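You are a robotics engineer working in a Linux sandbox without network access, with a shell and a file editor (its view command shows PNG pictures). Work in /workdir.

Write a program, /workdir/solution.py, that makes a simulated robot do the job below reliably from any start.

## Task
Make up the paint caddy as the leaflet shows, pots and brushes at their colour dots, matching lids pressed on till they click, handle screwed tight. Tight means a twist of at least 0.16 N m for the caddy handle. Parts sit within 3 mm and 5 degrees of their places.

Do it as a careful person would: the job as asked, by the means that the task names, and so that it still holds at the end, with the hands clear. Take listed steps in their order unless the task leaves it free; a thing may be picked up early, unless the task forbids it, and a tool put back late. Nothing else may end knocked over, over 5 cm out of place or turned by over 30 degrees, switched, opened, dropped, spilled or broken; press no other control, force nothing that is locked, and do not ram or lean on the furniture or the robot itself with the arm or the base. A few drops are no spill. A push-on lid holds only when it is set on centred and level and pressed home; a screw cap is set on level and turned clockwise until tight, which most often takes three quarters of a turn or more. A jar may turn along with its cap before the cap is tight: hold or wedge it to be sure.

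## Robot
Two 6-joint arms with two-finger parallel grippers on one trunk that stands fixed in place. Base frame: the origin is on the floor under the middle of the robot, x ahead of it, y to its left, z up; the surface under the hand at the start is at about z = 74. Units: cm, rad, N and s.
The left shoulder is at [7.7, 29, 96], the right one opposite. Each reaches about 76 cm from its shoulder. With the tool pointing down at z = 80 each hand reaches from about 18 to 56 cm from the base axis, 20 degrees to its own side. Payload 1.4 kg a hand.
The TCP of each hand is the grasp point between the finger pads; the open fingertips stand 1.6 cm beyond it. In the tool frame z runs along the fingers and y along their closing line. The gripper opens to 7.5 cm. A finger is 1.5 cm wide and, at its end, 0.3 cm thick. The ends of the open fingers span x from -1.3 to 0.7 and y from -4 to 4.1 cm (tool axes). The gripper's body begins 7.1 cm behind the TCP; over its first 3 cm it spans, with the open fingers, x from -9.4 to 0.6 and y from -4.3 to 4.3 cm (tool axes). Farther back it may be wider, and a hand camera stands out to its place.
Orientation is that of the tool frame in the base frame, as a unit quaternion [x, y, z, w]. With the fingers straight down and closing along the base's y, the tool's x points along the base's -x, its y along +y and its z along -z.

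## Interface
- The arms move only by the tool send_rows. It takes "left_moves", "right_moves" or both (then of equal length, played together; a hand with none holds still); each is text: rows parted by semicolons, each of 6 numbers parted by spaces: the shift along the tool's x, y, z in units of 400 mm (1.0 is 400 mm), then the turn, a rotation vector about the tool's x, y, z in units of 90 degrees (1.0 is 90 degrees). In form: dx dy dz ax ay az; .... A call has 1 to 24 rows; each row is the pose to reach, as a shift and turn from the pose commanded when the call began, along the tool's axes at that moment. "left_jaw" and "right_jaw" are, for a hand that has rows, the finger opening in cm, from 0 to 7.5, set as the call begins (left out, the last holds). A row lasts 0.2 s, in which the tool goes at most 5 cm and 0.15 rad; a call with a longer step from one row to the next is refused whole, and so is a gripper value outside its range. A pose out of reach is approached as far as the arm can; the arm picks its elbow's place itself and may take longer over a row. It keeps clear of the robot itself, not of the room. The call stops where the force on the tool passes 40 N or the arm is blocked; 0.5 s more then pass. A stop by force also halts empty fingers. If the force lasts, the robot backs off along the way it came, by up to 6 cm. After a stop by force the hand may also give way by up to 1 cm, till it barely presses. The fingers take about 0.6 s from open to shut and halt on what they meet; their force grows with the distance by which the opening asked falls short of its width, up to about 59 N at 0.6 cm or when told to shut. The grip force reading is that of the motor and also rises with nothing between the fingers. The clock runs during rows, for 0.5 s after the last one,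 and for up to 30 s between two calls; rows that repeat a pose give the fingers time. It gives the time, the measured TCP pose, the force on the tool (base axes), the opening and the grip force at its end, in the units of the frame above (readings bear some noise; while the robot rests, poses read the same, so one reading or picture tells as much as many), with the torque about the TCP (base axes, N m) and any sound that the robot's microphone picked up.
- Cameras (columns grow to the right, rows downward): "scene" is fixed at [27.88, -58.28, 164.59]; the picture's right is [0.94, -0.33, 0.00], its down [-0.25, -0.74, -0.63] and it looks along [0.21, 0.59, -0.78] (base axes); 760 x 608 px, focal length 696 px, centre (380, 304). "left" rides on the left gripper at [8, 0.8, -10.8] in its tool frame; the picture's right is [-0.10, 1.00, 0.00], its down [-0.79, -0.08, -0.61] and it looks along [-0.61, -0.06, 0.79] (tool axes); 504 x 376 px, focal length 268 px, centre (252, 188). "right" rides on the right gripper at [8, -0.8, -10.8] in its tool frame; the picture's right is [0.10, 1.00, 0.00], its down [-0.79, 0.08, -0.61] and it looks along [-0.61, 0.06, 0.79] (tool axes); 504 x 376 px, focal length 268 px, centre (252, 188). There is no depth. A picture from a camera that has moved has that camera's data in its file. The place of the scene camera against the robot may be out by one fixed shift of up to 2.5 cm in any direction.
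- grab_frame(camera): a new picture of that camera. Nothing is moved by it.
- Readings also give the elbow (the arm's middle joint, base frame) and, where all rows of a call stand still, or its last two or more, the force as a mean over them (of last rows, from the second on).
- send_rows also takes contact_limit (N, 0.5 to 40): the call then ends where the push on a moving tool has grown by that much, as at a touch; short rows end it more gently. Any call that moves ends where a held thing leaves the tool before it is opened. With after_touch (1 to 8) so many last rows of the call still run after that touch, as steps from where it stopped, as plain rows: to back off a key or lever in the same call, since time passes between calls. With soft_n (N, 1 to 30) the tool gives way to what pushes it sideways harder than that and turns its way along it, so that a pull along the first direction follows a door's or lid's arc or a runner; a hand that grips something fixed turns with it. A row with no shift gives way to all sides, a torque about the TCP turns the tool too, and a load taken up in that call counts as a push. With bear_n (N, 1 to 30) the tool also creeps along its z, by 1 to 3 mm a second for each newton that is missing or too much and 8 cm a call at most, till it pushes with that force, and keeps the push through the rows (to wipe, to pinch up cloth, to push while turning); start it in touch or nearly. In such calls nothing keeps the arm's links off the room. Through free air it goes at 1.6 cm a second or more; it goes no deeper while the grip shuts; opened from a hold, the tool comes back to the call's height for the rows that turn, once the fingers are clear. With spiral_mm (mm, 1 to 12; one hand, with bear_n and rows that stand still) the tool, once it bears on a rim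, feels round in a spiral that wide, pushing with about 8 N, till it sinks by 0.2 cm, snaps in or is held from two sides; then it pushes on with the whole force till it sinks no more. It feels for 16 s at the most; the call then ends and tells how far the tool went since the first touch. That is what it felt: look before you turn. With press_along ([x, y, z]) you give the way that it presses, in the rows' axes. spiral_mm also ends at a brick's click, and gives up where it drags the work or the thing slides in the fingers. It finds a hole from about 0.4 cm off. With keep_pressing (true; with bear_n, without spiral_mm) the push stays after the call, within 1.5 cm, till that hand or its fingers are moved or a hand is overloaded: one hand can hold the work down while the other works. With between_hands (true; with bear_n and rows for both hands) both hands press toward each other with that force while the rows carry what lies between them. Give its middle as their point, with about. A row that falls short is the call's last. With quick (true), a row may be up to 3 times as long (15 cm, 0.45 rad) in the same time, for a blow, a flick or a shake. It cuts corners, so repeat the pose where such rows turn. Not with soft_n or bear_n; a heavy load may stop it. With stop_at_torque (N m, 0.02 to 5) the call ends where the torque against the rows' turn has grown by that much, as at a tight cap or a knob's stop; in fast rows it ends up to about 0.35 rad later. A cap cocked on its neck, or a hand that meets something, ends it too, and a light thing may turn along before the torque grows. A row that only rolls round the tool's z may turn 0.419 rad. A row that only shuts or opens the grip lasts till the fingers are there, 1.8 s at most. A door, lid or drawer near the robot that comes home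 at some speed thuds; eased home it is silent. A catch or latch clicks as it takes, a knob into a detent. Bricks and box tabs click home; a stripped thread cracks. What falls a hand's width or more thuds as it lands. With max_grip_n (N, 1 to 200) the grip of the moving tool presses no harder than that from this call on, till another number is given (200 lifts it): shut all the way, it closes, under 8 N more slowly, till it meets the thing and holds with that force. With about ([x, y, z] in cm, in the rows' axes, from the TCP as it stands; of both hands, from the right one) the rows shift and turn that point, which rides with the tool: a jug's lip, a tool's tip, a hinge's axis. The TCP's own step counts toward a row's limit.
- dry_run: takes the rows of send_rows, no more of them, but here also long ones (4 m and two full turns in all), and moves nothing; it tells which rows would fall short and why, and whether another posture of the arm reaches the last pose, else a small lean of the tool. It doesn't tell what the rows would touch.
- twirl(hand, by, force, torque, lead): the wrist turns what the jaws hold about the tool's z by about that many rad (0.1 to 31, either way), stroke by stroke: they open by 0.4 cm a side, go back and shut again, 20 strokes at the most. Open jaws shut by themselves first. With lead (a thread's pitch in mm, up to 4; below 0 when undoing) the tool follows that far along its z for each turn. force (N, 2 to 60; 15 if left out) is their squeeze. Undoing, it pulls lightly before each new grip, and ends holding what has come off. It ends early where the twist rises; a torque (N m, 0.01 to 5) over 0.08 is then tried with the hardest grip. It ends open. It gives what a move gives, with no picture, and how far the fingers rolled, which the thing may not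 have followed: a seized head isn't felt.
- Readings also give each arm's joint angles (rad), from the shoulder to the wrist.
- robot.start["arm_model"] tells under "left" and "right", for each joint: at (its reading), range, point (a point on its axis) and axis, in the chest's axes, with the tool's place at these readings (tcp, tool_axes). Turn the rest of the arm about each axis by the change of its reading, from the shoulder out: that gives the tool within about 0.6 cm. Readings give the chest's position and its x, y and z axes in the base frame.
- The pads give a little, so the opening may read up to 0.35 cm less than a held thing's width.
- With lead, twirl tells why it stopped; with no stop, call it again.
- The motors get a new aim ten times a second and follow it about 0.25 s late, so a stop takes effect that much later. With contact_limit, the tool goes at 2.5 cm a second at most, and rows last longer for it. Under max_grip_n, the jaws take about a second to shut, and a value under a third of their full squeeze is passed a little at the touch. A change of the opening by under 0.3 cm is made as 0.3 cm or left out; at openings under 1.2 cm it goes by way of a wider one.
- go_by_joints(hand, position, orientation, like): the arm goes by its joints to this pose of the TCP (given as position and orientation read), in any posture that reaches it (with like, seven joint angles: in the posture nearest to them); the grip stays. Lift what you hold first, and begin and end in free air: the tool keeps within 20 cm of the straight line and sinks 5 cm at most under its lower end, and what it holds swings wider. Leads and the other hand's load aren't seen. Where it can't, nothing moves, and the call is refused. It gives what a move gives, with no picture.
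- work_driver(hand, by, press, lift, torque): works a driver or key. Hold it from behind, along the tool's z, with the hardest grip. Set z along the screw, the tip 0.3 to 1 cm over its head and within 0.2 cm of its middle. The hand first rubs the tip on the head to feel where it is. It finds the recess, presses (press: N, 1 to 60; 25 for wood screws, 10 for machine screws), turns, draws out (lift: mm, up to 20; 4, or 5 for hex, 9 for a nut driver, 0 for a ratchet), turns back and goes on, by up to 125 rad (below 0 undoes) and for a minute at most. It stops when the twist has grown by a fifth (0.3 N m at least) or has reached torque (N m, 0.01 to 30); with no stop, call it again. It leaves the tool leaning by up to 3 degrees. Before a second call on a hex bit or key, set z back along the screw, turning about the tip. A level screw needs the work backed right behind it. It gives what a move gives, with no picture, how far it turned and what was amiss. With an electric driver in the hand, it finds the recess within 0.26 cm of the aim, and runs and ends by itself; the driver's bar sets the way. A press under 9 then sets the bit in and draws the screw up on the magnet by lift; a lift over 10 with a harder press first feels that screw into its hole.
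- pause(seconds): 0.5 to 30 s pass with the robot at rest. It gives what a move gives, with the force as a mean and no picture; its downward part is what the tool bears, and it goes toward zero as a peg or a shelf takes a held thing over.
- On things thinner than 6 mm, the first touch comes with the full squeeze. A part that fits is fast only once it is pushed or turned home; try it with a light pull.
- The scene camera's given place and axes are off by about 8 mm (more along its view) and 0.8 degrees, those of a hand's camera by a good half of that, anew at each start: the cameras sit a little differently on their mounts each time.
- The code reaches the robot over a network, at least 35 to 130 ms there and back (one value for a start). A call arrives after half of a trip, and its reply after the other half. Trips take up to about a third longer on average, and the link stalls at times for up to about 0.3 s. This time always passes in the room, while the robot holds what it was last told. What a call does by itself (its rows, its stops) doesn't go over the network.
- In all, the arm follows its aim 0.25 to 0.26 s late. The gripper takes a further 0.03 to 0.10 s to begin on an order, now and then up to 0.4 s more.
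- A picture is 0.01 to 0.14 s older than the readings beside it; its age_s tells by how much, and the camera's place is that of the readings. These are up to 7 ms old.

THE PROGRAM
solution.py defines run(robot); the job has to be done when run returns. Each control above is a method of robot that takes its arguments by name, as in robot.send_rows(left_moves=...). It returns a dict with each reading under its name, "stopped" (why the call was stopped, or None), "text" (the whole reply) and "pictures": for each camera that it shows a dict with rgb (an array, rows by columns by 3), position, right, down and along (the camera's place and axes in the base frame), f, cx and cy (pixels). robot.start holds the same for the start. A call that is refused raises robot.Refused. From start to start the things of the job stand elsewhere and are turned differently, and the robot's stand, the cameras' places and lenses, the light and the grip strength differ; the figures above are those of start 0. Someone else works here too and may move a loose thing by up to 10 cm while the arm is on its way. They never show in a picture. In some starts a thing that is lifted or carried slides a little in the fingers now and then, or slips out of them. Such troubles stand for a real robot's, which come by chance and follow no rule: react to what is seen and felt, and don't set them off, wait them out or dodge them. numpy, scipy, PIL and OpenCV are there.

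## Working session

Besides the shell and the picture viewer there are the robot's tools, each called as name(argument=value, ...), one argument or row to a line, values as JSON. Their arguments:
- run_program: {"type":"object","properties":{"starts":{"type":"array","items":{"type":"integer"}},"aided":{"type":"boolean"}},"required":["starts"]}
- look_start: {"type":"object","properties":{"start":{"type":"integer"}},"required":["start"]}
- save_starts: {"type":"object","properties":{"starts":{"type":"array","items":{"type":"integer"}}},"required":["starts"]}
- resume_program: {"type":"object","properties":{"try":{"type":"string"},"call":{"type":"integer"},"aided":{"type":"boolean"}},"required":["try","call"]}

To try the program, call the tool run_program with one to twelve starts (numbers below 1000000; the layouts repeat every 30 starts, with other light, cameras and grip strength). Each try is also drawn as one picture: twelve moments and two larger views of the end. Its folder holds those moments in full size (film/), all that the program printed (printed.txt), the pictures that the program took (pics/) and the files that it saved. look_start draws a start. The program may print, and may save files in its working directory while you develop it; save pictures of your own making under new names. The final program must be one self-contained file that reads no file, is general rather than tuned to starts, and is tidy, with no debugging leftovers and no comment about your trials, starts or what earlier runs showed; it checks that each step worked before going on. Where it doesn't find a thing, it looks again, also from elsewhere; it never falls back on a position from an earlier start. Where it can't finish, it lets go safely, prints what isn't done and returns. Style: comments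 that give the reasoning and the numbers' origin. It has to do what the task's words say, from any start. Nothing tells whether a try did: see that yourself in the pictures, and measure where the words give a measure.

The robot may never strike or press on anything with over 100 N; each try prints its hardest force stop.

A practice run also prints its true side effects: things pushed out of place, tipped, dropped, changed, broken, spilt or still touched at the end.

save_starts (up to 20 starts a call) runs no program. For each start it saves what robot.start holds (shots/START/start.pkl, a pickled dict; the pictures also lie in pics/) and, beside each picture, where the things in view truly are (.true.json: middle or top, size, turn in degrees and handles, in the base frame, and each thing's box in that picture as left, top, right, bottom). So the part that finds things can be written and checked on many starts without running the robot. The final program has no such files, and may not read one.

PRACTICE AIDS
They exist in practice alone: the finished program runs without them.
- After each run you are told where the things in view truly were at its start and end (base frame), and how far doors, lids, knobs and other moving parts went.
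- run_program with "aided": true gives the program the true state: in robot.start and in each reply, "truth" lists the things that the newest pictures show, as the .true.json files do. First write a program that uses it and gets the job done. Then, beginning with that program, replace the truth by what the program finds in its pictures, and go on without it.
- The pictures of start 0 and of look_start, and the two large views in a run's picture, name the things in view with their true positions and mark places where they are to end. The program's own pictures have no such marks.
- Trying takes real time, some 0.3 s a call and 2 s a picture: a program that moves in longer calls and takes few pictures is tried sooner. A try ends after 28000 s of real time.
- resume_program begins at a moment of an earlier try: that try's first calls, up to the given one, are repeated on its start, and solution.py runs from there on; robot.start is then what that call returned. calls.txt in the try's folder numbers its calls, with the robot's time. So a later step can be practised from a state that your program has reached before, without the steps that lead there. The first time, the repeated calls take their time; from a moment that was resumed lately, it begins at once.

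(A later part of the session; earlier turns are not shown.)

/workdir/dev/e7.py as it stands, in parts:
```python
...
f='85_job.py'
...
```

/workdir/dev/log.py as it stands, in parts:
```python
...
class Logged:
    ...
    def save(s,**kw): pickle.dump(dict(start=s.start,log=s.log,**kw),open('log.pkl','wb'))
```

View /workdir/runs/035_start304/film.png

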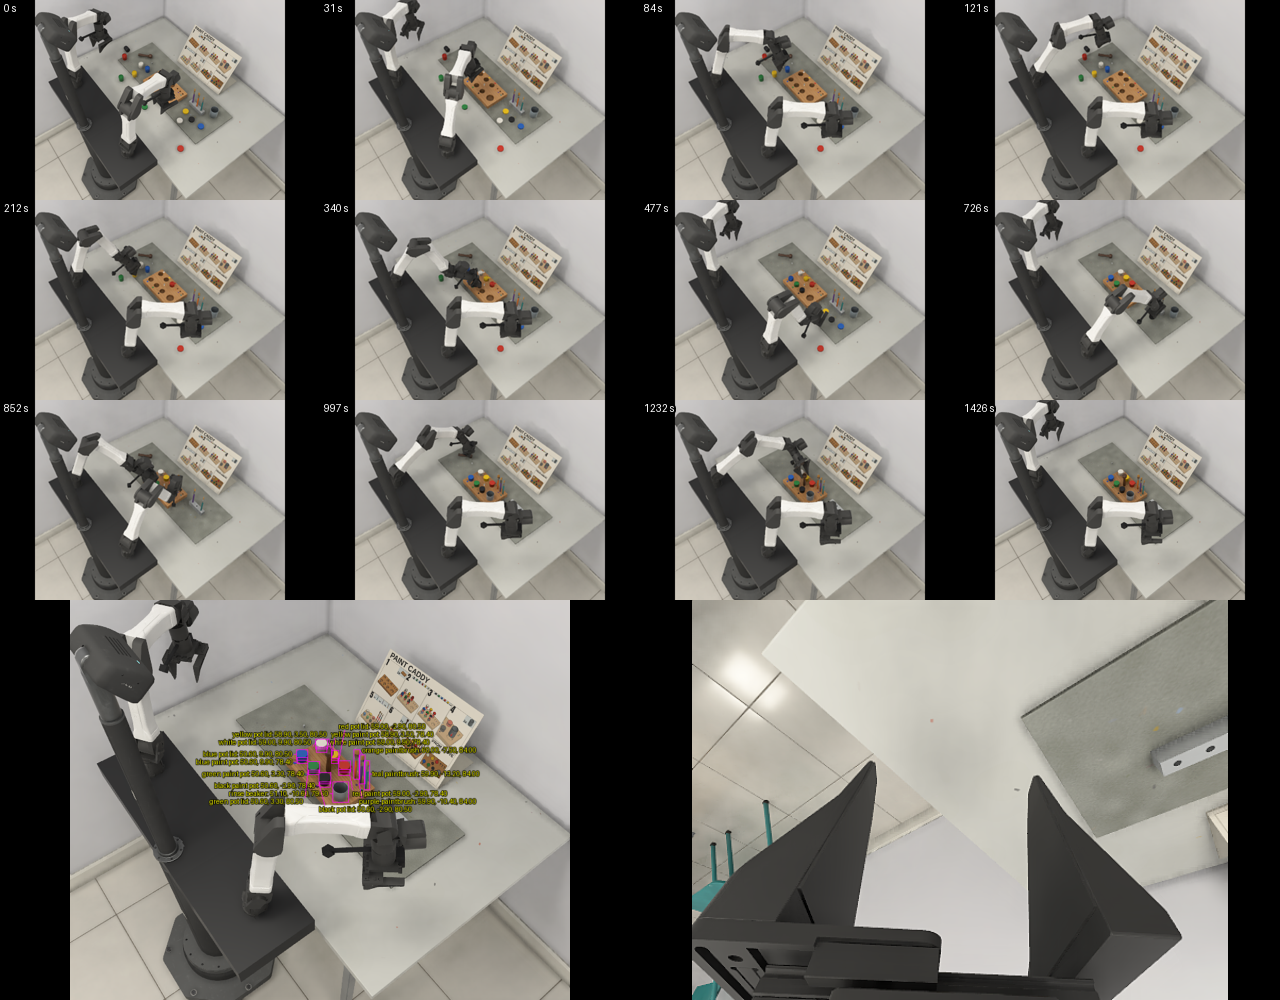

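```bash
cd /workdir; ls runs/035_start300/pics | tail -8; cat > dev/ends.py <<'E'
import sys,glob
from PIL import Image, ImageDraw
ds=sorted(glob.glob('/workdir/runs/'+sys.argv[1])); k=int(sys.argv[2]) if len(sys.argv)>2 else 1
W,H=400,290; cols=4
M=Image.new('RGB',(cols*W,((len(ds)+cols-1)//cols)*H))
for i,d in enumerate(ds):
    fs=sorted(glob.glob(d+'/pics/*.png'),key=lambda f:int(f.split('/')[-1].split('_')[0]))
    im=Image.open(fs[-k]).convert('RGB').crop((112,20,392,223)).resize((W,H),Image.LANCZOS)
    ImageDraw.Draw(im).text((4,4),d.split('/')[-1],fill='red'); M.paste(im,(i%cols*W,i//cols*H))
M.save('/workdir/v/m.png')
E
python dev/ends.py '035*' 2
```

```text
920_left.json
920_left.png
923_left.json
923_left.png
928_right.json
928_right.png
931_right.json
931_right.png
```

View /workdir/v/m.png

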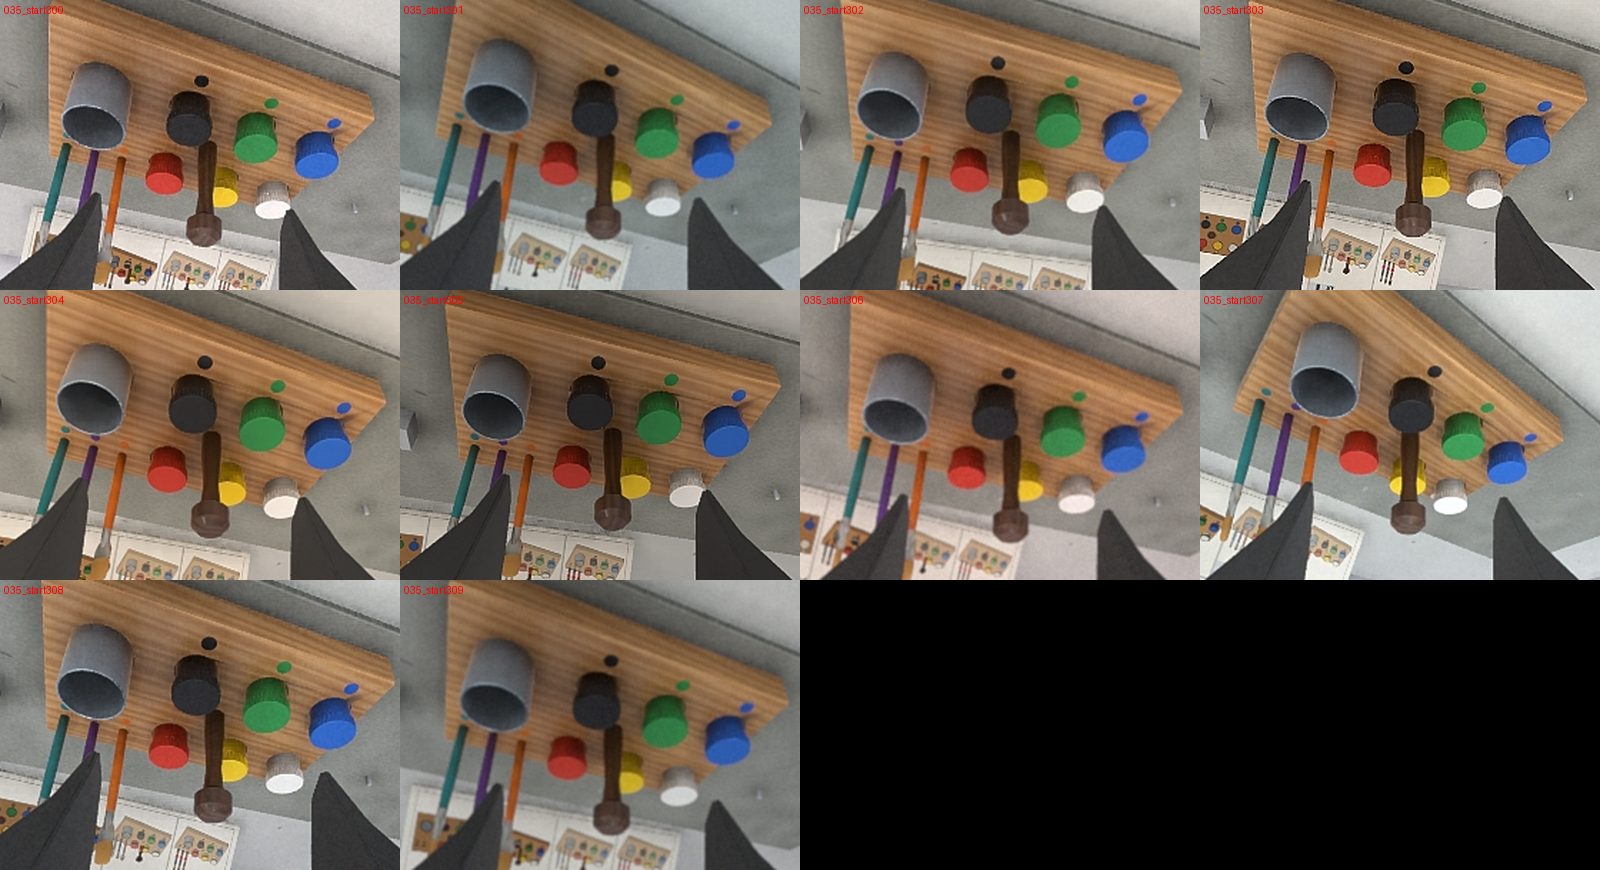

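run_program(
  starts=[310,311,312,313,314,315,316,317,318,319],
  aided=false,
)

```text
start 310: the program ran to its end; ended at 1509 s after 823 calls; force stops 0; side effects: none; picture: runs/036_start310/film.png
truly, at the start (base frame, cm): white paint pot middle [54.9, 38.6, 77.0], turned 95.0 degrees; yellow paint pot middle [39.0, 34.7, 75.8], turned 84.0 degrees; red paint pot middle [47.1, 49.1, 77.0], turned 1.0 degrees; blue paint pot middle [54.6, 31.1, 77.0], turned 93.0 degrees; green paint pot middle [32.0, 33.6, 76.1], turned -94.0 degrees; black paint pot middle [51.6, 57.3, 77.0], turned 69.0 degrees; orange paintbrush middle [61.2, -11.0, 83.3], turned -90.0 degrees; purple paintbrush middle [61.2, -7.0, 83.3], turned -90.0 degrees; teal paintbrush middle [61.2, -15.0, 83.3], turned -90.0 degrees; rinse beaker middle [71.1, -10.1, 78.2], turned 73.0 degrees; white pot lid middle [38.5, -18.5, 74.5], turned 158.0 degrees; yellow pot lid middle [54.2, -7.0, 75.4], turned -90.0 degrees; red pot lid middle [50.2, -30.2, 75.4], turned 58.0 degrees; blue pot lid middle [54.2, -23.0, 75.4], turned -90.0 degrees; green pot lid middle [40.3, -11.8, 74.5], turned 3.0 degrees; black pot lid middle [55.0, -16.8, 75.4], turned -128.0 degrees
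truly, at the end (base frame, cm): white paint pot middle [58.9, 24.8, 78.4], turned 87.0 degrees; yellow paint pot middle [58.9, 18.3, 78.4], turned -11.0 degrees; red paint pot middle [58.8, 12.1, 78.4], turned -42.0 degrees; blue paint pot middle [50.5, 24.8, 78.4], turned 83.0 degrees; green paint pot middle [50.5, 18.4, 78.4], turned -140.0 degrees; black paint pot middle [50.5, 12.1, 78.4], turned 11.0 degrees; orange paintbrush middle [59.9, 7.5, 84.0], turned -73.0 degrees; purple paintbrush middle [59.9, 4.6, 84.0], turned -34.0 degrees; teal paintbrush middle [59.9, 1.9, 84.0], turned -5.0 degrees; rinse beaker middle [51.0, 4.5, 79.6], turned 59.0 degrees; white pot lid middle [58.9, 24.8, 80.5], turned -143.0 degrees; yellow pot lid middle [58.9, 18.3, 80.5], turned -75.0 degrees; red pot lid middle [58.8, 12.1, 80.5], turned -165.0 degrees; blue pot lid middle [50.5, 24.8, 80.5], turned -39.0 degrees; green pot lid middle [50.5, 18.4, 80.5], turned 33.0 degrees; black pot lid middle [50.5, 12.1, 80.5], turned -92.0 degrees
The caddy is made up.

start 311: the program ran to its end; ended at 1544 s after 871 calls; force stops 0; side effects: none; picture: runs/036_start311/film.png
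truly, at the start (base frame, cm): white paint pot middle [54.7, 28.0, 77.0], turned -90.0 degrees; yellow paint pot middle [48.2, 21.7, 77.0], turned -127.0 degrees; red paint pot middle [46.0, 41.7, 77.0], turned -13.0 degrees; blue paint pot middle [54.7, 20.0, 77.0], turned -90.0 degrees; green paint pot middle [31.7, 34.9, 76.1], turned 165.0 degrees; black paint pot middle [52.6, 38.5, 77.0], turned 70.0 degrees; orange paintbrush middle [61.2, -26.0, 83.3], turned -90.0 degrees; purple paintbrush middle [61.2, -22.0, 83.3], turned -90.0 degrees; teal paintbrush middle [61.2, -30.0, 83.3], turned -90.0 degrees; rinse beaker middle [67.1, -30.3, 78.2], turned 64.0 degrees; yellow pot lid middle [54.2, -22.0, 75.4], turned -90.0 degrees; red pot lid middle [35.6, -31.9, 74.5], turned 43.0 degrees; blue pot lid middle [54.6, -40.5, 75.4], turned -30.0 degrees; green pot lid middle [37.6, -2.9, 74.5], turned -36.0 degrees; black pot lid middle [54.3, -29.2, 75.4], turned -149.0 degrees; caddy handle middle [61.1, 32.6, 76.2], turned -135.0 degrees
truly, at the end (base frame, cm): white paint pot middle [58.9, 9.8, 78.4], turned -110.0 degrees; yellow paint pot middle [59.0, 3.5, 78.4], turned -147.0 degrees; red paint pot middle [59.0, -3.0, 78.4], turned -60.0 degrees; blue paint pot middle [50.6, 9.9, 78.4], turned -101.0 degrees; green paint pot middle [50.5, 3.3, 78.4], turned 94.0 degrees; black paint pot middle [50.6, -3.0, 78.4], turned 22.0 degrees; orange paintbrush middle [60.1, -7.6, 84.0], turned -76.0 degrees; purple paintbrush middle [60.0, -10.4, 84.0], turned -16.0 degrees; teal paintbrush middle [60.0, -13.2, 84.0], turned -43.0 degrees; rinse beaker middle [51.1, -10.7, 79.6], turned 43.0 degrees; white pot lid middle [58.9, 9.8, 80.5], turned -73.0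 degrees; yellow pot lid middle [59.0, 3.5, 80.5], turned -66.0 degrees; red pot lid middle [59.0, -3.0, 80.5], turned 92.0 degrees; blue pot lid middle [50.6, 9.9, 80.5], turned 21.0 degrees; green pot lid middle [50.5, 3.3, 80.5], turned -16.0 degrees; black pot lid middle [50.6, -3.0, 80.5], turned -124.0 degrees
The caddy is made up.

start 312: the program ran to its end; ended at 1326 s after 801 calls; force stops 0; side effects: none; picture: runs/036_start312/film.png
truly, at the start (base frame, cm): white paint pot middle [50.7, 40.5, 77.0], turned 176.0 degrees; yellow paint pot middle [40.9, 28.7, 76.1], turned 11.0 degrees; red paint pot middle [30.0, 47.2, 76.1], turned -122.0 degrees; blue paint pot middle [54.9, 32.7, 77.0], turned -163.0 degrees; green paint pot middle [32.6, 37.5, 76.1], turned -162.0 degrees; black paint pot middle [54.7, 51.0, 77.0], turned -90.0 degrees; orange paintbrush middle [61.2, -11.0, 83.3], turned -90.0 degrees; purple paintbrush middle [61.2, -7.0, 83.3], turned -90.0 degrees; teal paintbrush middle [61.2, -15.0, 83.3], turned -90.0 degrees; rinse beaker middle [70.5, -14.3, 78.2], turned 167.0 degrees; white pot lid middle [45.0, -11.8, 75.4], turned -173.0 degrees; yellow pot lid middle [51.8, -9.0, 75.4], turned 28.0 degrees; red pot lid middle [47.1, -26.5, 75.4], turned 50.0 degrees; green pot lid middle [30.8, 2.7, 74.5], turned 171.0 degrees; black pot lid middle [54.6, -17.0, 75.4], turned -130.0 degrees; caddy handle middle [63.7, 42.1, 76.2], turned 108.0 degrees
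truly, at the end (base frame, cm): white paint pot middle [59.0, 24.8, 78.4], turned 165.0 degrees; yellow paint pot middle [58.9, 18.4, 78.4], turned 6.0 degrees; red paint pot middle [58.9, 12.0, 78.4], turned 160.0 degrees; blue paint pot middle [50.5, 24.9, 78.4], turned -175.0 degrees; green paint pot middle [50.5, 18.4, 78.4], turned 175.0 degrees; black paint pot middle [50.5, 12.1, 78.4], turned -131.0 degrees; orange paintbrush middle [59.9, 7.4, 84.0], turned -52.0 degrees; purple paintbrush middle [60.0, 4.6, 84.0], turned -40.0 degrees; teal paintbrush middle [59.9, 1.8, 84.0], turned -29.0 degrees; rinse beaker middle [51.2, 4.4, 79.6], turned 148.0 degrees; white pot lid middle [58.9, 24.8, 80.5], turned -134.0 degrees; yellow pot lid middle [58.9, 18.4, 80.5], turned 58.0 degrees; red pot lid middle [58.9, 12.0, 80.5], turned 90.0 degrees; blue pot lid middle [50.5, 24.9, 80.5], turned -65.0 degrees; green pot lid middle [50.5, 18.4, 80.5], turned -155.0 degrees; black pot lid middle [50.5, 12.1, 80.5], turned -99.0 degrees
The caddy is made up.

start 313: the program ran to its end; ended at 1559 s after 883 calls; force stops 0; side effects: none; picture: runs/036_start313/film.png
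truly, at the start (base frame, cm): white paint pot middle [55.1, 36.2, 77.0], turned -177.0 degrees; yellow paint pot middle [46.7, 30.0, 77.0], turned -90.0 degrees; red paint pot middle [34.6, 34.0, 76.1], turned 62.0 degrees; blue paint pot middle [54.7, 30.0, 77.0], turned -90.0 degrees; green paint pot middle [49.3, 35.4, 77.0], turned -109.0 degrees; black paint pot middle [56.0, 49.5, 77.0], turned -84.0 degrees; orange paintbrush middle [61.2, -16.0, 83.3], turned -90.0 degrees; purple paintbrush middle [61.2, -12.0, 83.3], turned -90.0 degrees; teal paintbrush middle [61.2, -20.0, 83.3], turned -90.0 degrees; rinse beaker middle [67.0, -14.3, 78.2], turned -115.0 degrees; white pot lid middle [35.0, -9.1, 74.5], turned 113.0 degrees; yellow pot lid middle [54.2, -12.0, 75.4], turned -90.0 degrees; red pot lid middle [36.6, -21.9, 74.5], turned -146.0 degrees; blue pot lid middle [49.8, -35.3, 75.4], turned -12.0 degrees; green pot lid middle [45.3, -10.8, 75.4], turned 108.0 degrees; black pot lid middle [53.1, -21.0, 75.4], turned 57.0 degrees
truly, at the end (base frame, cm): white paint pot middle [58.9, 19.8, 78.4], turned 180.0 degrees; yellow paint pot middle [59.0, 13.4, 78.4], turned -120.0 degrees; red paint pot middle [59.0, 6.9, 78.4], turned 5.0 degrees; blue paint pot middle [50.6, 19.9, 78.4], turned -94.0 degrees; green paint pot middle [50.6, 13.3, 78.4], turned -131.0 degrees; black paint pot middle [50.6, 7.1, 78.4], turned -134.0 degrees; orange paintbrush middle [60.1, 2.4, 84.0], turned -60.0 degrees; purple paintbrush middle [60.0, -0.4, 84.0], turned -4.0 degrees; teal paintbrush middle [60.0, -3.2, 84.0], turned -16.0 degrees; rinse beaker middle [51.2, -0.7, 79.6], turned -54.0 degrees; white pot lid middle [58.9, 19.8, 80.5], turned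 162.0 degrees; yellow pot lid middle [59.0, 13.4, 80.5], turned -59.0 degrees; red pot lid middle [59.0, 6.9, 80.5], turned -101.0 degrees; blue pot lid middle [50.6, 19.9, 80.5], turned 108.0 degrees; green pot lid middle [50.6, 13.3, 80.5], turned 136.0 degrees; black pot lid middle [50.6, 7.1, 80.5], turned 94.0 degrees
The caddy is made up.

start 314: the program ran to its end; ended at 1464 s after 840 calls; force stops 0; side effects: none; picture: runs/036_start314/film.png
truly, at the start (base frame, cm): white paint pot middle [54.7, 38.0, 77.0], turned -90.0 degrees; yellow paint pot middle [38.7, 28.5, 75.8], turned 90.0 degrees; red paint pot middle [36.4, 47.3, 76.1], turned -149.0 degrees; blue paint pot middle [54.7, 30.0, 77.0], turned -90.0 degrees; green paint pot middle [25.0, 25.4, 76.1], turned -8.0 degrees; black paint pot middle [50.9, 45.1, 77.0], turned 115.0 degrees; orange paintbrush middle [61.2, -16.0, 83.3], turned -90.0 degrees; purple paintbrush middle [61.2, -12.0, 83.3], turned -90.0 degrees; teal paintbrush middle [61.2, -20.0, 83.3], turned -90.0 degrees; rinse beaker middle [67.5, -26.3, 78.2], turned -54.0 degrees; white pot lid middle [34.4, -12.9, 74.5], turned -11.0 degrees; yellow pot lid middle [54.2, -12.0, 75.4], turned -90.0 degrees; red pot lid middle [37.3, -27.5, 74.5], turned -116.0 degrees; blue pot lid middle [54.2, -28.0, 75.4], turned -90.0 degrees; green pot lid middle [46.7, -12.0, 75.4], turned -90.0 degrees; black pot lid middle [52.9, -19.3, 75.4], turned -28.0 degrees
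truly, at the end (base frame, cm): white paint pot middle [59.0, 19.8, 78.4], turned -111.0 degrees; yellow paint pot middle [59.0, 13.3, 78.4], turned 50.0 degrees; red paint pot middle [59.0, 7.1, 78.4], turned 162.0 degrees; blue paint pot middle [50.6, 19.9, 78.4], turned -102.0 degrees; green paint pot middle [50.6, 13.3, 78.4], turned 31.0 degrees; black paint pot middle [50.6, 7.1, 78.4], turned 57.0 degrees; orange paintbrush middle [60.0, 2.4, 84.0], turned -51.0 degrees; purple paintbrush middle [60.0, -0.5, 84.0], turned -42.0 degrees; teal paintbrush middle [59.9, -3.3, 84.0], turned -31.0 degrees; rinse beaker middle [51.2, -0.7, 79.6], turned -49.0 degrees; white pot lid middle [59.0, 19.8, 80.5], turned 37.0 degrees; yellow pot lid middle [59.0, 13.3, 80.5], turned -58.0 degrees; red pot lid middle [59.0, 7.1, 80.5], turned -93.0 degrees; blue pot lid middle [50.6, 19.9, 80.5], turned -40.0 degrees; green pot lid middle [50.6, 13.3, 80.5], turned -56.0 degrees; black pot lid middle [50.6, 7.1, 80.5], turned -5.0 degrees
The caddy is made up.

start 315: the program ran to its end; ended at 1409 s after 827 calls; force stops 0; side effects: none; picture: runs/036_start315/film.png
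truly, at the start (base frame, cm): white paint pot middle [52.4, 29.2, 77.0], turned -54.0 degrees; yellow paint pot middle [49.2, 19.1, 77.0], turned -120.0 degrees; red paint pot middle [29.8, 35.6, 76.1], turned 33.0 degrees; blue paint pot middle [54.7, 20.0, 77.0], turned -90.0 degrees; green paint pot middle [46.7, 28.0, 77.0], turned -90.0 degrees; black paint pot middle [52.2, 37.6, 77.0], turned -120.0 degrees; orange paintbrush middle [61.2, -26.0, 83.3], turned -90.0 degrees; purple paintbrush middle [61.2, -22.0, 83.3], turned -90.0 degrees; teal paintbrush middle [61.2, -30.0, 83.3], turned -90.0 degrees; rinse beaker middle [70.1, -35.2, 78.2], turned -10.0 degrees; white pot lid middle [46.7, -30.0, 75.4], turned -90.0 degrees; yellow pot lid middle [54.7, -19.4, 75.4], turned -49.0 degrees; red pot lid middle [35.4, -43.4, 74.5], turned -6.0 degrees; blue pot lid middle [55.6, -40.1, 75.4], turned -92.0 degrees; green pot lid middle [31.7, -23.6, 74.5], turned 43.0 degrees; black pot lid middle [54.2, -30.0, 75.4], turned -90.0 degrees
truly, at the end (base frame, cm): white paint pot middle [58.8, 9.9, 78.4], turned -74.0 degrees; yellow paint pot middle [58.9, 3.5, 78.4], turned -139.0 degrees; red paint pot middle [58.9, -2.9, 78.4], turned 18.0 degrees; blue paint pot middle [50.6, 9.9, 78.4], turned -102.0 degrees; green paint pot middle [50.6, 3.5, 78.4], turned -124.0 degrees; black paint pot middle [50.5, -2.9, 78.4], turned -171.0 degrees; orange paintbrush middle [60.0, -7.6, 84.0], turned -51.0 degrees; purple paintbrush middle [59.9, -10.4, 84.0], turned -14.0 degrees; teal paintbrush middle [59.9, -13.2, 84.0], turned -12.0 degrees; rinse beaker middle [51.2, -10.6, 79.6], turned -5.0 degrees; white pot lid middle [58.8, 9.9, 80.5], turned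 -70.0 degrees; yellow pot lid middle [58.9, 3.5, 80.5], turned -39.0 degrees; red pot lid middle [58.9, -2.9, 80.5], turned 46.0 degrees; blue pot lid middle [50.6, 9.9, 80.5], turned -37.0 degrees; green pot lid middle [50.6, 3.5, 80.5], turned 44.0 degrees; black pot lid middle [50.5, -2.9, 80.5], turned -68.0 degrees
the purple brush does not reach the bottom of its hole
the left arm was stopped: stopped in row 7 (left hand): the held thing left the tool; the commanded pose is now the measured one
The caddy is made up.

start 316: the program ran to its end; ended at 1365 s after 792 calls; force stops 0; side effects: none; picture: runs/036_start316/film.png
truly, at the start (base frame, cm): white paint pot middle [54.7, 28.0, 77.0], turned -90.0 degrees; yellow paint pot middle [40.1, 21.3, 76.1], turned 135.0 degrees; red paint pot middle [30.3, 41.1, 76.1], turned -46.0 degrees; blue paint pot middle [53.8, 22.4, 77.0], turned -6.0 degrees; green paint pot middle [39.2, 33.5, 76.1], turned 47.0 degrees; black paint pot middle [48.7, 37.4, 77.0], turned -176.0 degrees; orange paintbrush middle [61.2, -26.0, 83.3], turned -90.0 degrees; purple paintbrush middle [61.2, -22.0, 83.3], turned -90.0 degrees; teal paintbrush middle [61.2, -30.0, 83.3], turned -90.0 degrees; rinse beaker middle [66.8, -38.3, 78.2], turned -55.0 degrees; white pot lid middle [45.3, -31.6, 75.4], turned -53.0 degrees; yellow pot lid middle [50.7, -23.2, 75.4], turned -119.0 degrees; red pot lid middle [25.8, -33.1, 74.5], turned -53.0 degrees; blue pot lid middle [55.9, -36.6, 75.4], turned -49.0 degrees; green pot lid middle [43.4, -23.5, 75.4], turned 153.0 degrees; black pot lid middle [54.2, -30.0, 75.4], turned -90.0 degrees
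truly, at the end (base frame, cm): white paint pot middle [59.0, 9.9, 78.4], turned -62.0 degrees; yellow paint pot middle [58.9, 3.4, 78.4], turned 123.0 degrees; red paint pot middle [59.0, -3.0, 78.4], turned -142.0 degrees; blue paint pot middle [50.6, 9.8, 78.4], turned -24.0 degrees; green paint pot middle [50.6, 3.5, 78.4], turned 10.0 degrees; black paint pot middle [50.6, -2.9, 78.4], turned 136.0 degrees; orange paintbrush middle [60.0, -7.6, 84.0], turned -50.0 degrees; purple paintbrush middle [60.0, -10.4, 84.0], turned -21.0 degrees; teal paintbrush middle [60.0, -13.2, 84.0], turned -23.0 degrees; rinse beaker middle [51.2, -10.7, 79.6], turned -40.0 degrees; white pot lid middle [59.0, 9.9, 80.5], turned -15.0 degrees; yellow pot lid middle [58.9, 3.4, 80.5], turned -92.0 degrees; red pot lid middle [59.0, -3.0, 80.5], turned 57.0 degrees; blue pot lid middle [50.6, 9.8, 80.5], turned 9.0 degrees; green pot lid middle [50.6, 3.5, 80.5], turned 179.0 degrees; black pot lid middle [50.6, -2.9, 80.5], turned -63.0 degrees
The caddy is made up.

start 317: the program ran to its end; ended at 1424 s after 834 calls; force stops 0; side effects: none; picture: runs/036_start317/film.png
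truly, at the start (base frame, cm): white paint pot middle [52.9, 33.1, 77.0], turned -21.0 degrees; yellow paint pot middle [45.0, 28.8, 77.0], turned 53.0 degrees; red paint pot middle [29.7, 46.0, 76.1], turned -47.0 degrees; blue paint pot middle [53.4, 26.9, 77.0], turned -30.0 degrees; green paint pot middle [37.5, 26.8, 76.1], turned -94.0 degrees; black paint pot middle [49.3, 46.0, 77.0], turned 55.0 degrees; orange paintbrush middle [61.2, -16.0, 83.3], turned -90.0 degrees; purple paintbrush middle [61.2, -12.0, 83.3], turned -90.0 degrees; teal paintbrush middle [61.2, -20.0, 83.3], turned -90.0 degrees; rinse beaker middle [68.9, -23.4, 78.2], turned 130.0 degrees; white pot lid middle [44.1, -18.1, 75.4], turned 147.0 degrees; yellow pot lid middle [54.9, -10.6, 75.4], turned -19.0 degrees; red pot lid middle [46.4, -31.8, 75.4], turned 38.0 degrees; blue pot lid middle [54.2, -28.0, 75.4], turned -90.0 degrees; green pot lid middle [44.7, -9.3, 75.4], turned -141.0 degrees; black pot lid middle [54.2, -20.0, 75.4], turned -90.0 degrees
truly, at the end (base frame, cm): white paint pot middle [59.0, 19.7, 78.4], turned -34.0 degrees; yellow paint pot middle [58.8, 13.3, 78.4], turned 42.0 degrees; red paint pot middle [58.9, 7.0, 78.4], turned -129.0 degrees; blue paint pot middle [50.6, 19.8, 78.4], turned -36.0 degrees; green paint pot middle [50.6, 13.3, 78.4], turned -108.0 degrees; black paint pot middle [50.6, 7.1, 78.4], turned 9.0 degrees; orange paintbrush middle [60.0, 2.4, 84.0], turned -54.0 degrees; purple paintbrush middle [60.0, -0.5, 84.0], turned -40.0 degrees; teal paintbrush middle [59.9, -3.3, 84.0], turned -29.0 degrees; rinse beaker middle [51.1, -0.7, 79.6], turned 115.0 degrees; white pot lid middle [59.0, 19.7, 80.5], turned -175.0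 degrees; yellow pot lid middle [58.8, 13.3, 80.5], turned -20.0 degrees; red pot lid middle [58.9, 7.0, 80.5], turned 82.0 degrees; blue pot lid middle [50.6, 19.8, 80.5], turned -40.0 degrees; green pot lid middle [50.6, 13.3, 80.5], turned -140.0 degrees; black pot lid middle [50.6, 7.1, 80.5], turned -63.0 degrees
the white lid does not go over the neck of its pot
The caddy is made up.

start 318: the program ran to its end; ended at 1325 s after 763 calls; force stops 0; side effects: none; picture: runs/036_start318/film.png
truly, at the start (base frame, cm): white paint pot middle [55.5, 39.7, 77.0], turned -50.0 degrees; yellow paint pot middle [36.7, 20.1, 76.1], turned 81.0 degrees; red paint pot middle [32.9, 42.2, 76.1], turned -130.0 degrees; blue paint pot middle [52.4, 32.1, 77.0], turned -126.0 degrees; green paint pot middle [45.5, 37.1, 77.0], turned -17.0 degrees; black paint pot middle [53.2, 46.3, 77.0], turned -32.0 degrees; orange paintbrush middle [61.2, -16.0, 83.3], turned -90.0 degrees; purple paintbrush middle [61.2, -12.0, 83.3], turned -90.0 degrees; teal paintbrush middle [61.2, -20.0, 83.3], turned -90.0 degrees; rinse beaker middle [66.3, -26.9, 78.2], turned 177.0 degrees; white pot lid middle [47.5, -18.0, 75.4], turned -11.0 degrees; yellow pot lid middle [54.9, -9.2, 75.4], turned -71.0 degrees; red pot lid middle [32.9, -28.7, 74.5], turned -92.0 degrees; blue pot lid middle [54.5, -30.9, 75.4], turned -58.0 degrees; green pot lid middle [32.3, -14.4, 74.5], turned 22.0 degrees; black pot lid middle [54.2, -20.0, 75.4], turned -90.0 degrees
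truly, at the end (base frame, cm): white paint pot middle [58.7, 19.9, 78.4], turned -88.0 degrees; yellow paint pot middle [58.8, 13.4, 78.4], turned 77.0 degrees; red paint pot middle [58.9, 7.1, 78.4], turned 163.0 degrees; blue paint pot middle [50.4, 19.8, 78.4], turned -138.0 degrees; green paint pot middle [50.5, 13.4, 78.4], turned -44.0 degrees; black paint pot middle [50.6, 7.2, 78.4], turned -84.0 degrees; orange paintbrush middle [60.0, 2.5, 84.0], turned -50.0 degrees; purple paintbrush middle [60.0, -0.3, 84.0], turned -43.0 degrees; teal paintbrush middle [60.0, -3.1, 84.0], turned -25.0 degrees; rinse beaker middle [51.1, -0.6, 79.6], turned -174.0 degrees; white pot lid middle [58.7, 19.9, 80.5], turned 26.0 degrees; yellow pot lid middle [58.8, 13.4, 80.5], turned -89.0 degrees; red pot lid middle [58.9, 7.1, 80.5], turned -32.0 degrees; blue pot lid middle [50.4, 19.8, 80.5], turned -2.0 degrees; green pot lid middle [50.5, 13.4, 80.5], turned 61.0 degrees; black pot lid middle [50.6, 7.2, 80.5], turned -60.0 degrees
The caddy is made up.

start 319: the program ran to its end; ended at 1475 s after 843 calls; force stops 0; side effects: none; picture: runs/036_start319/film.png
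truly, at the start (base frame, cm): white paint pot middle [54.7, 38.0, 77.0], turned -90.0 degrees; yellow paint pot middle [46.7, 30.0, 77.0], turned -90.0 degrees; red paint pot middle [50.5, 52.2, 77.0], turned -95.0 degrees; blue paint pot middle [54.1, 29.0, 77.0], turned 69.0 degrees; green paint pot middle [46.8, 40.3, 77.0], turned 129.0 degrees; black paint pot middle [54.7, 46.0, 77.0], turned -90.0 degrees; orange paintbrush middle [61.2, -16.0, 83.3], turned -90.0 degrees; purple paintbrush middle [61.2, -12.0, 83.3], turned -90.0 degrees; teal paintbrush middle [61.2, -20.0, 83.3], turned -90.0 degrees; rinse beaker middle [64.2, -25.9, 78.2], turned -25.0 degrees; white pot lid middle [30.4, -12.8, 74.5], turned -49.0 degrees; yellow pot lid middle [55.8, -12.6, 75.4], turned -92.0 degrees; red pot lid middle [38.8, -23.0, 74.5], turned -174.0 degrees; blue pot lid middle [54.7, -30.4, 75.4], turned 55.0 degrees; green pot lid middle [28.4, -2.0, 74.5], turned -60.0 degrees; black pot lid middle [54.4, -21.4, 75.4], turned -40.0 degrees
truly, at the end (base frame, cm): white paint pot middle [59.0, 19.7, 78.4], turned -105.0 degrees; yellow paint pot middle [59.0, 13.3, 78.4], turned -108.0 degrees; red paint pot middle [58.9, 7.0, 78.4], turned -151.0 degrees; blue paint pot middle [50.6, 19.8, 78.4], turned 56.0 degrees; green paint pot middle [50.6, 13.3, 78.4], turned 103.0 degrees; black paint pot middle [50.6, 7.1, 78.4], turned -147.0 degrees; orange paintbrush middle [60.1, 2.4, 84.0], turned -49.0 degrees; purple paintbrush middle [60.1, -0.4, 84.0], turned -46.0 degrees; teal paintbrush middle [60.0, -3.2, 84.0], turned -15.0 degrees; rinse beaker middle [51.2, -0.7, 79.6], turned -48.0 degrees; white pot lid middle [59.0, 19.7, 80.5], turned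 2.0 degrees; yellow pot lid middle [59.0, 13.3, 80.5], turned -77.0 degrees; red pot lid middle [58.9, 7.0, 80.5], turned -146.0 degrees; blue pot lid middle [50.6, 19.8, 80.5], turned 99.0 degrees; green pot lid middle [50.6, 13.3, 80.5], turned -25.0 degrees; black pot lid middle [50.6, 7.1, 80.5], turned -1.0 degrees
the fingers shut to 0.0 cm, not on the black lid
there is no way to take the brown handle
The caddy is made up.
```

```bash
cd /workdir; python dev/ends.py '036*' 2
```

```text
(no output)
```

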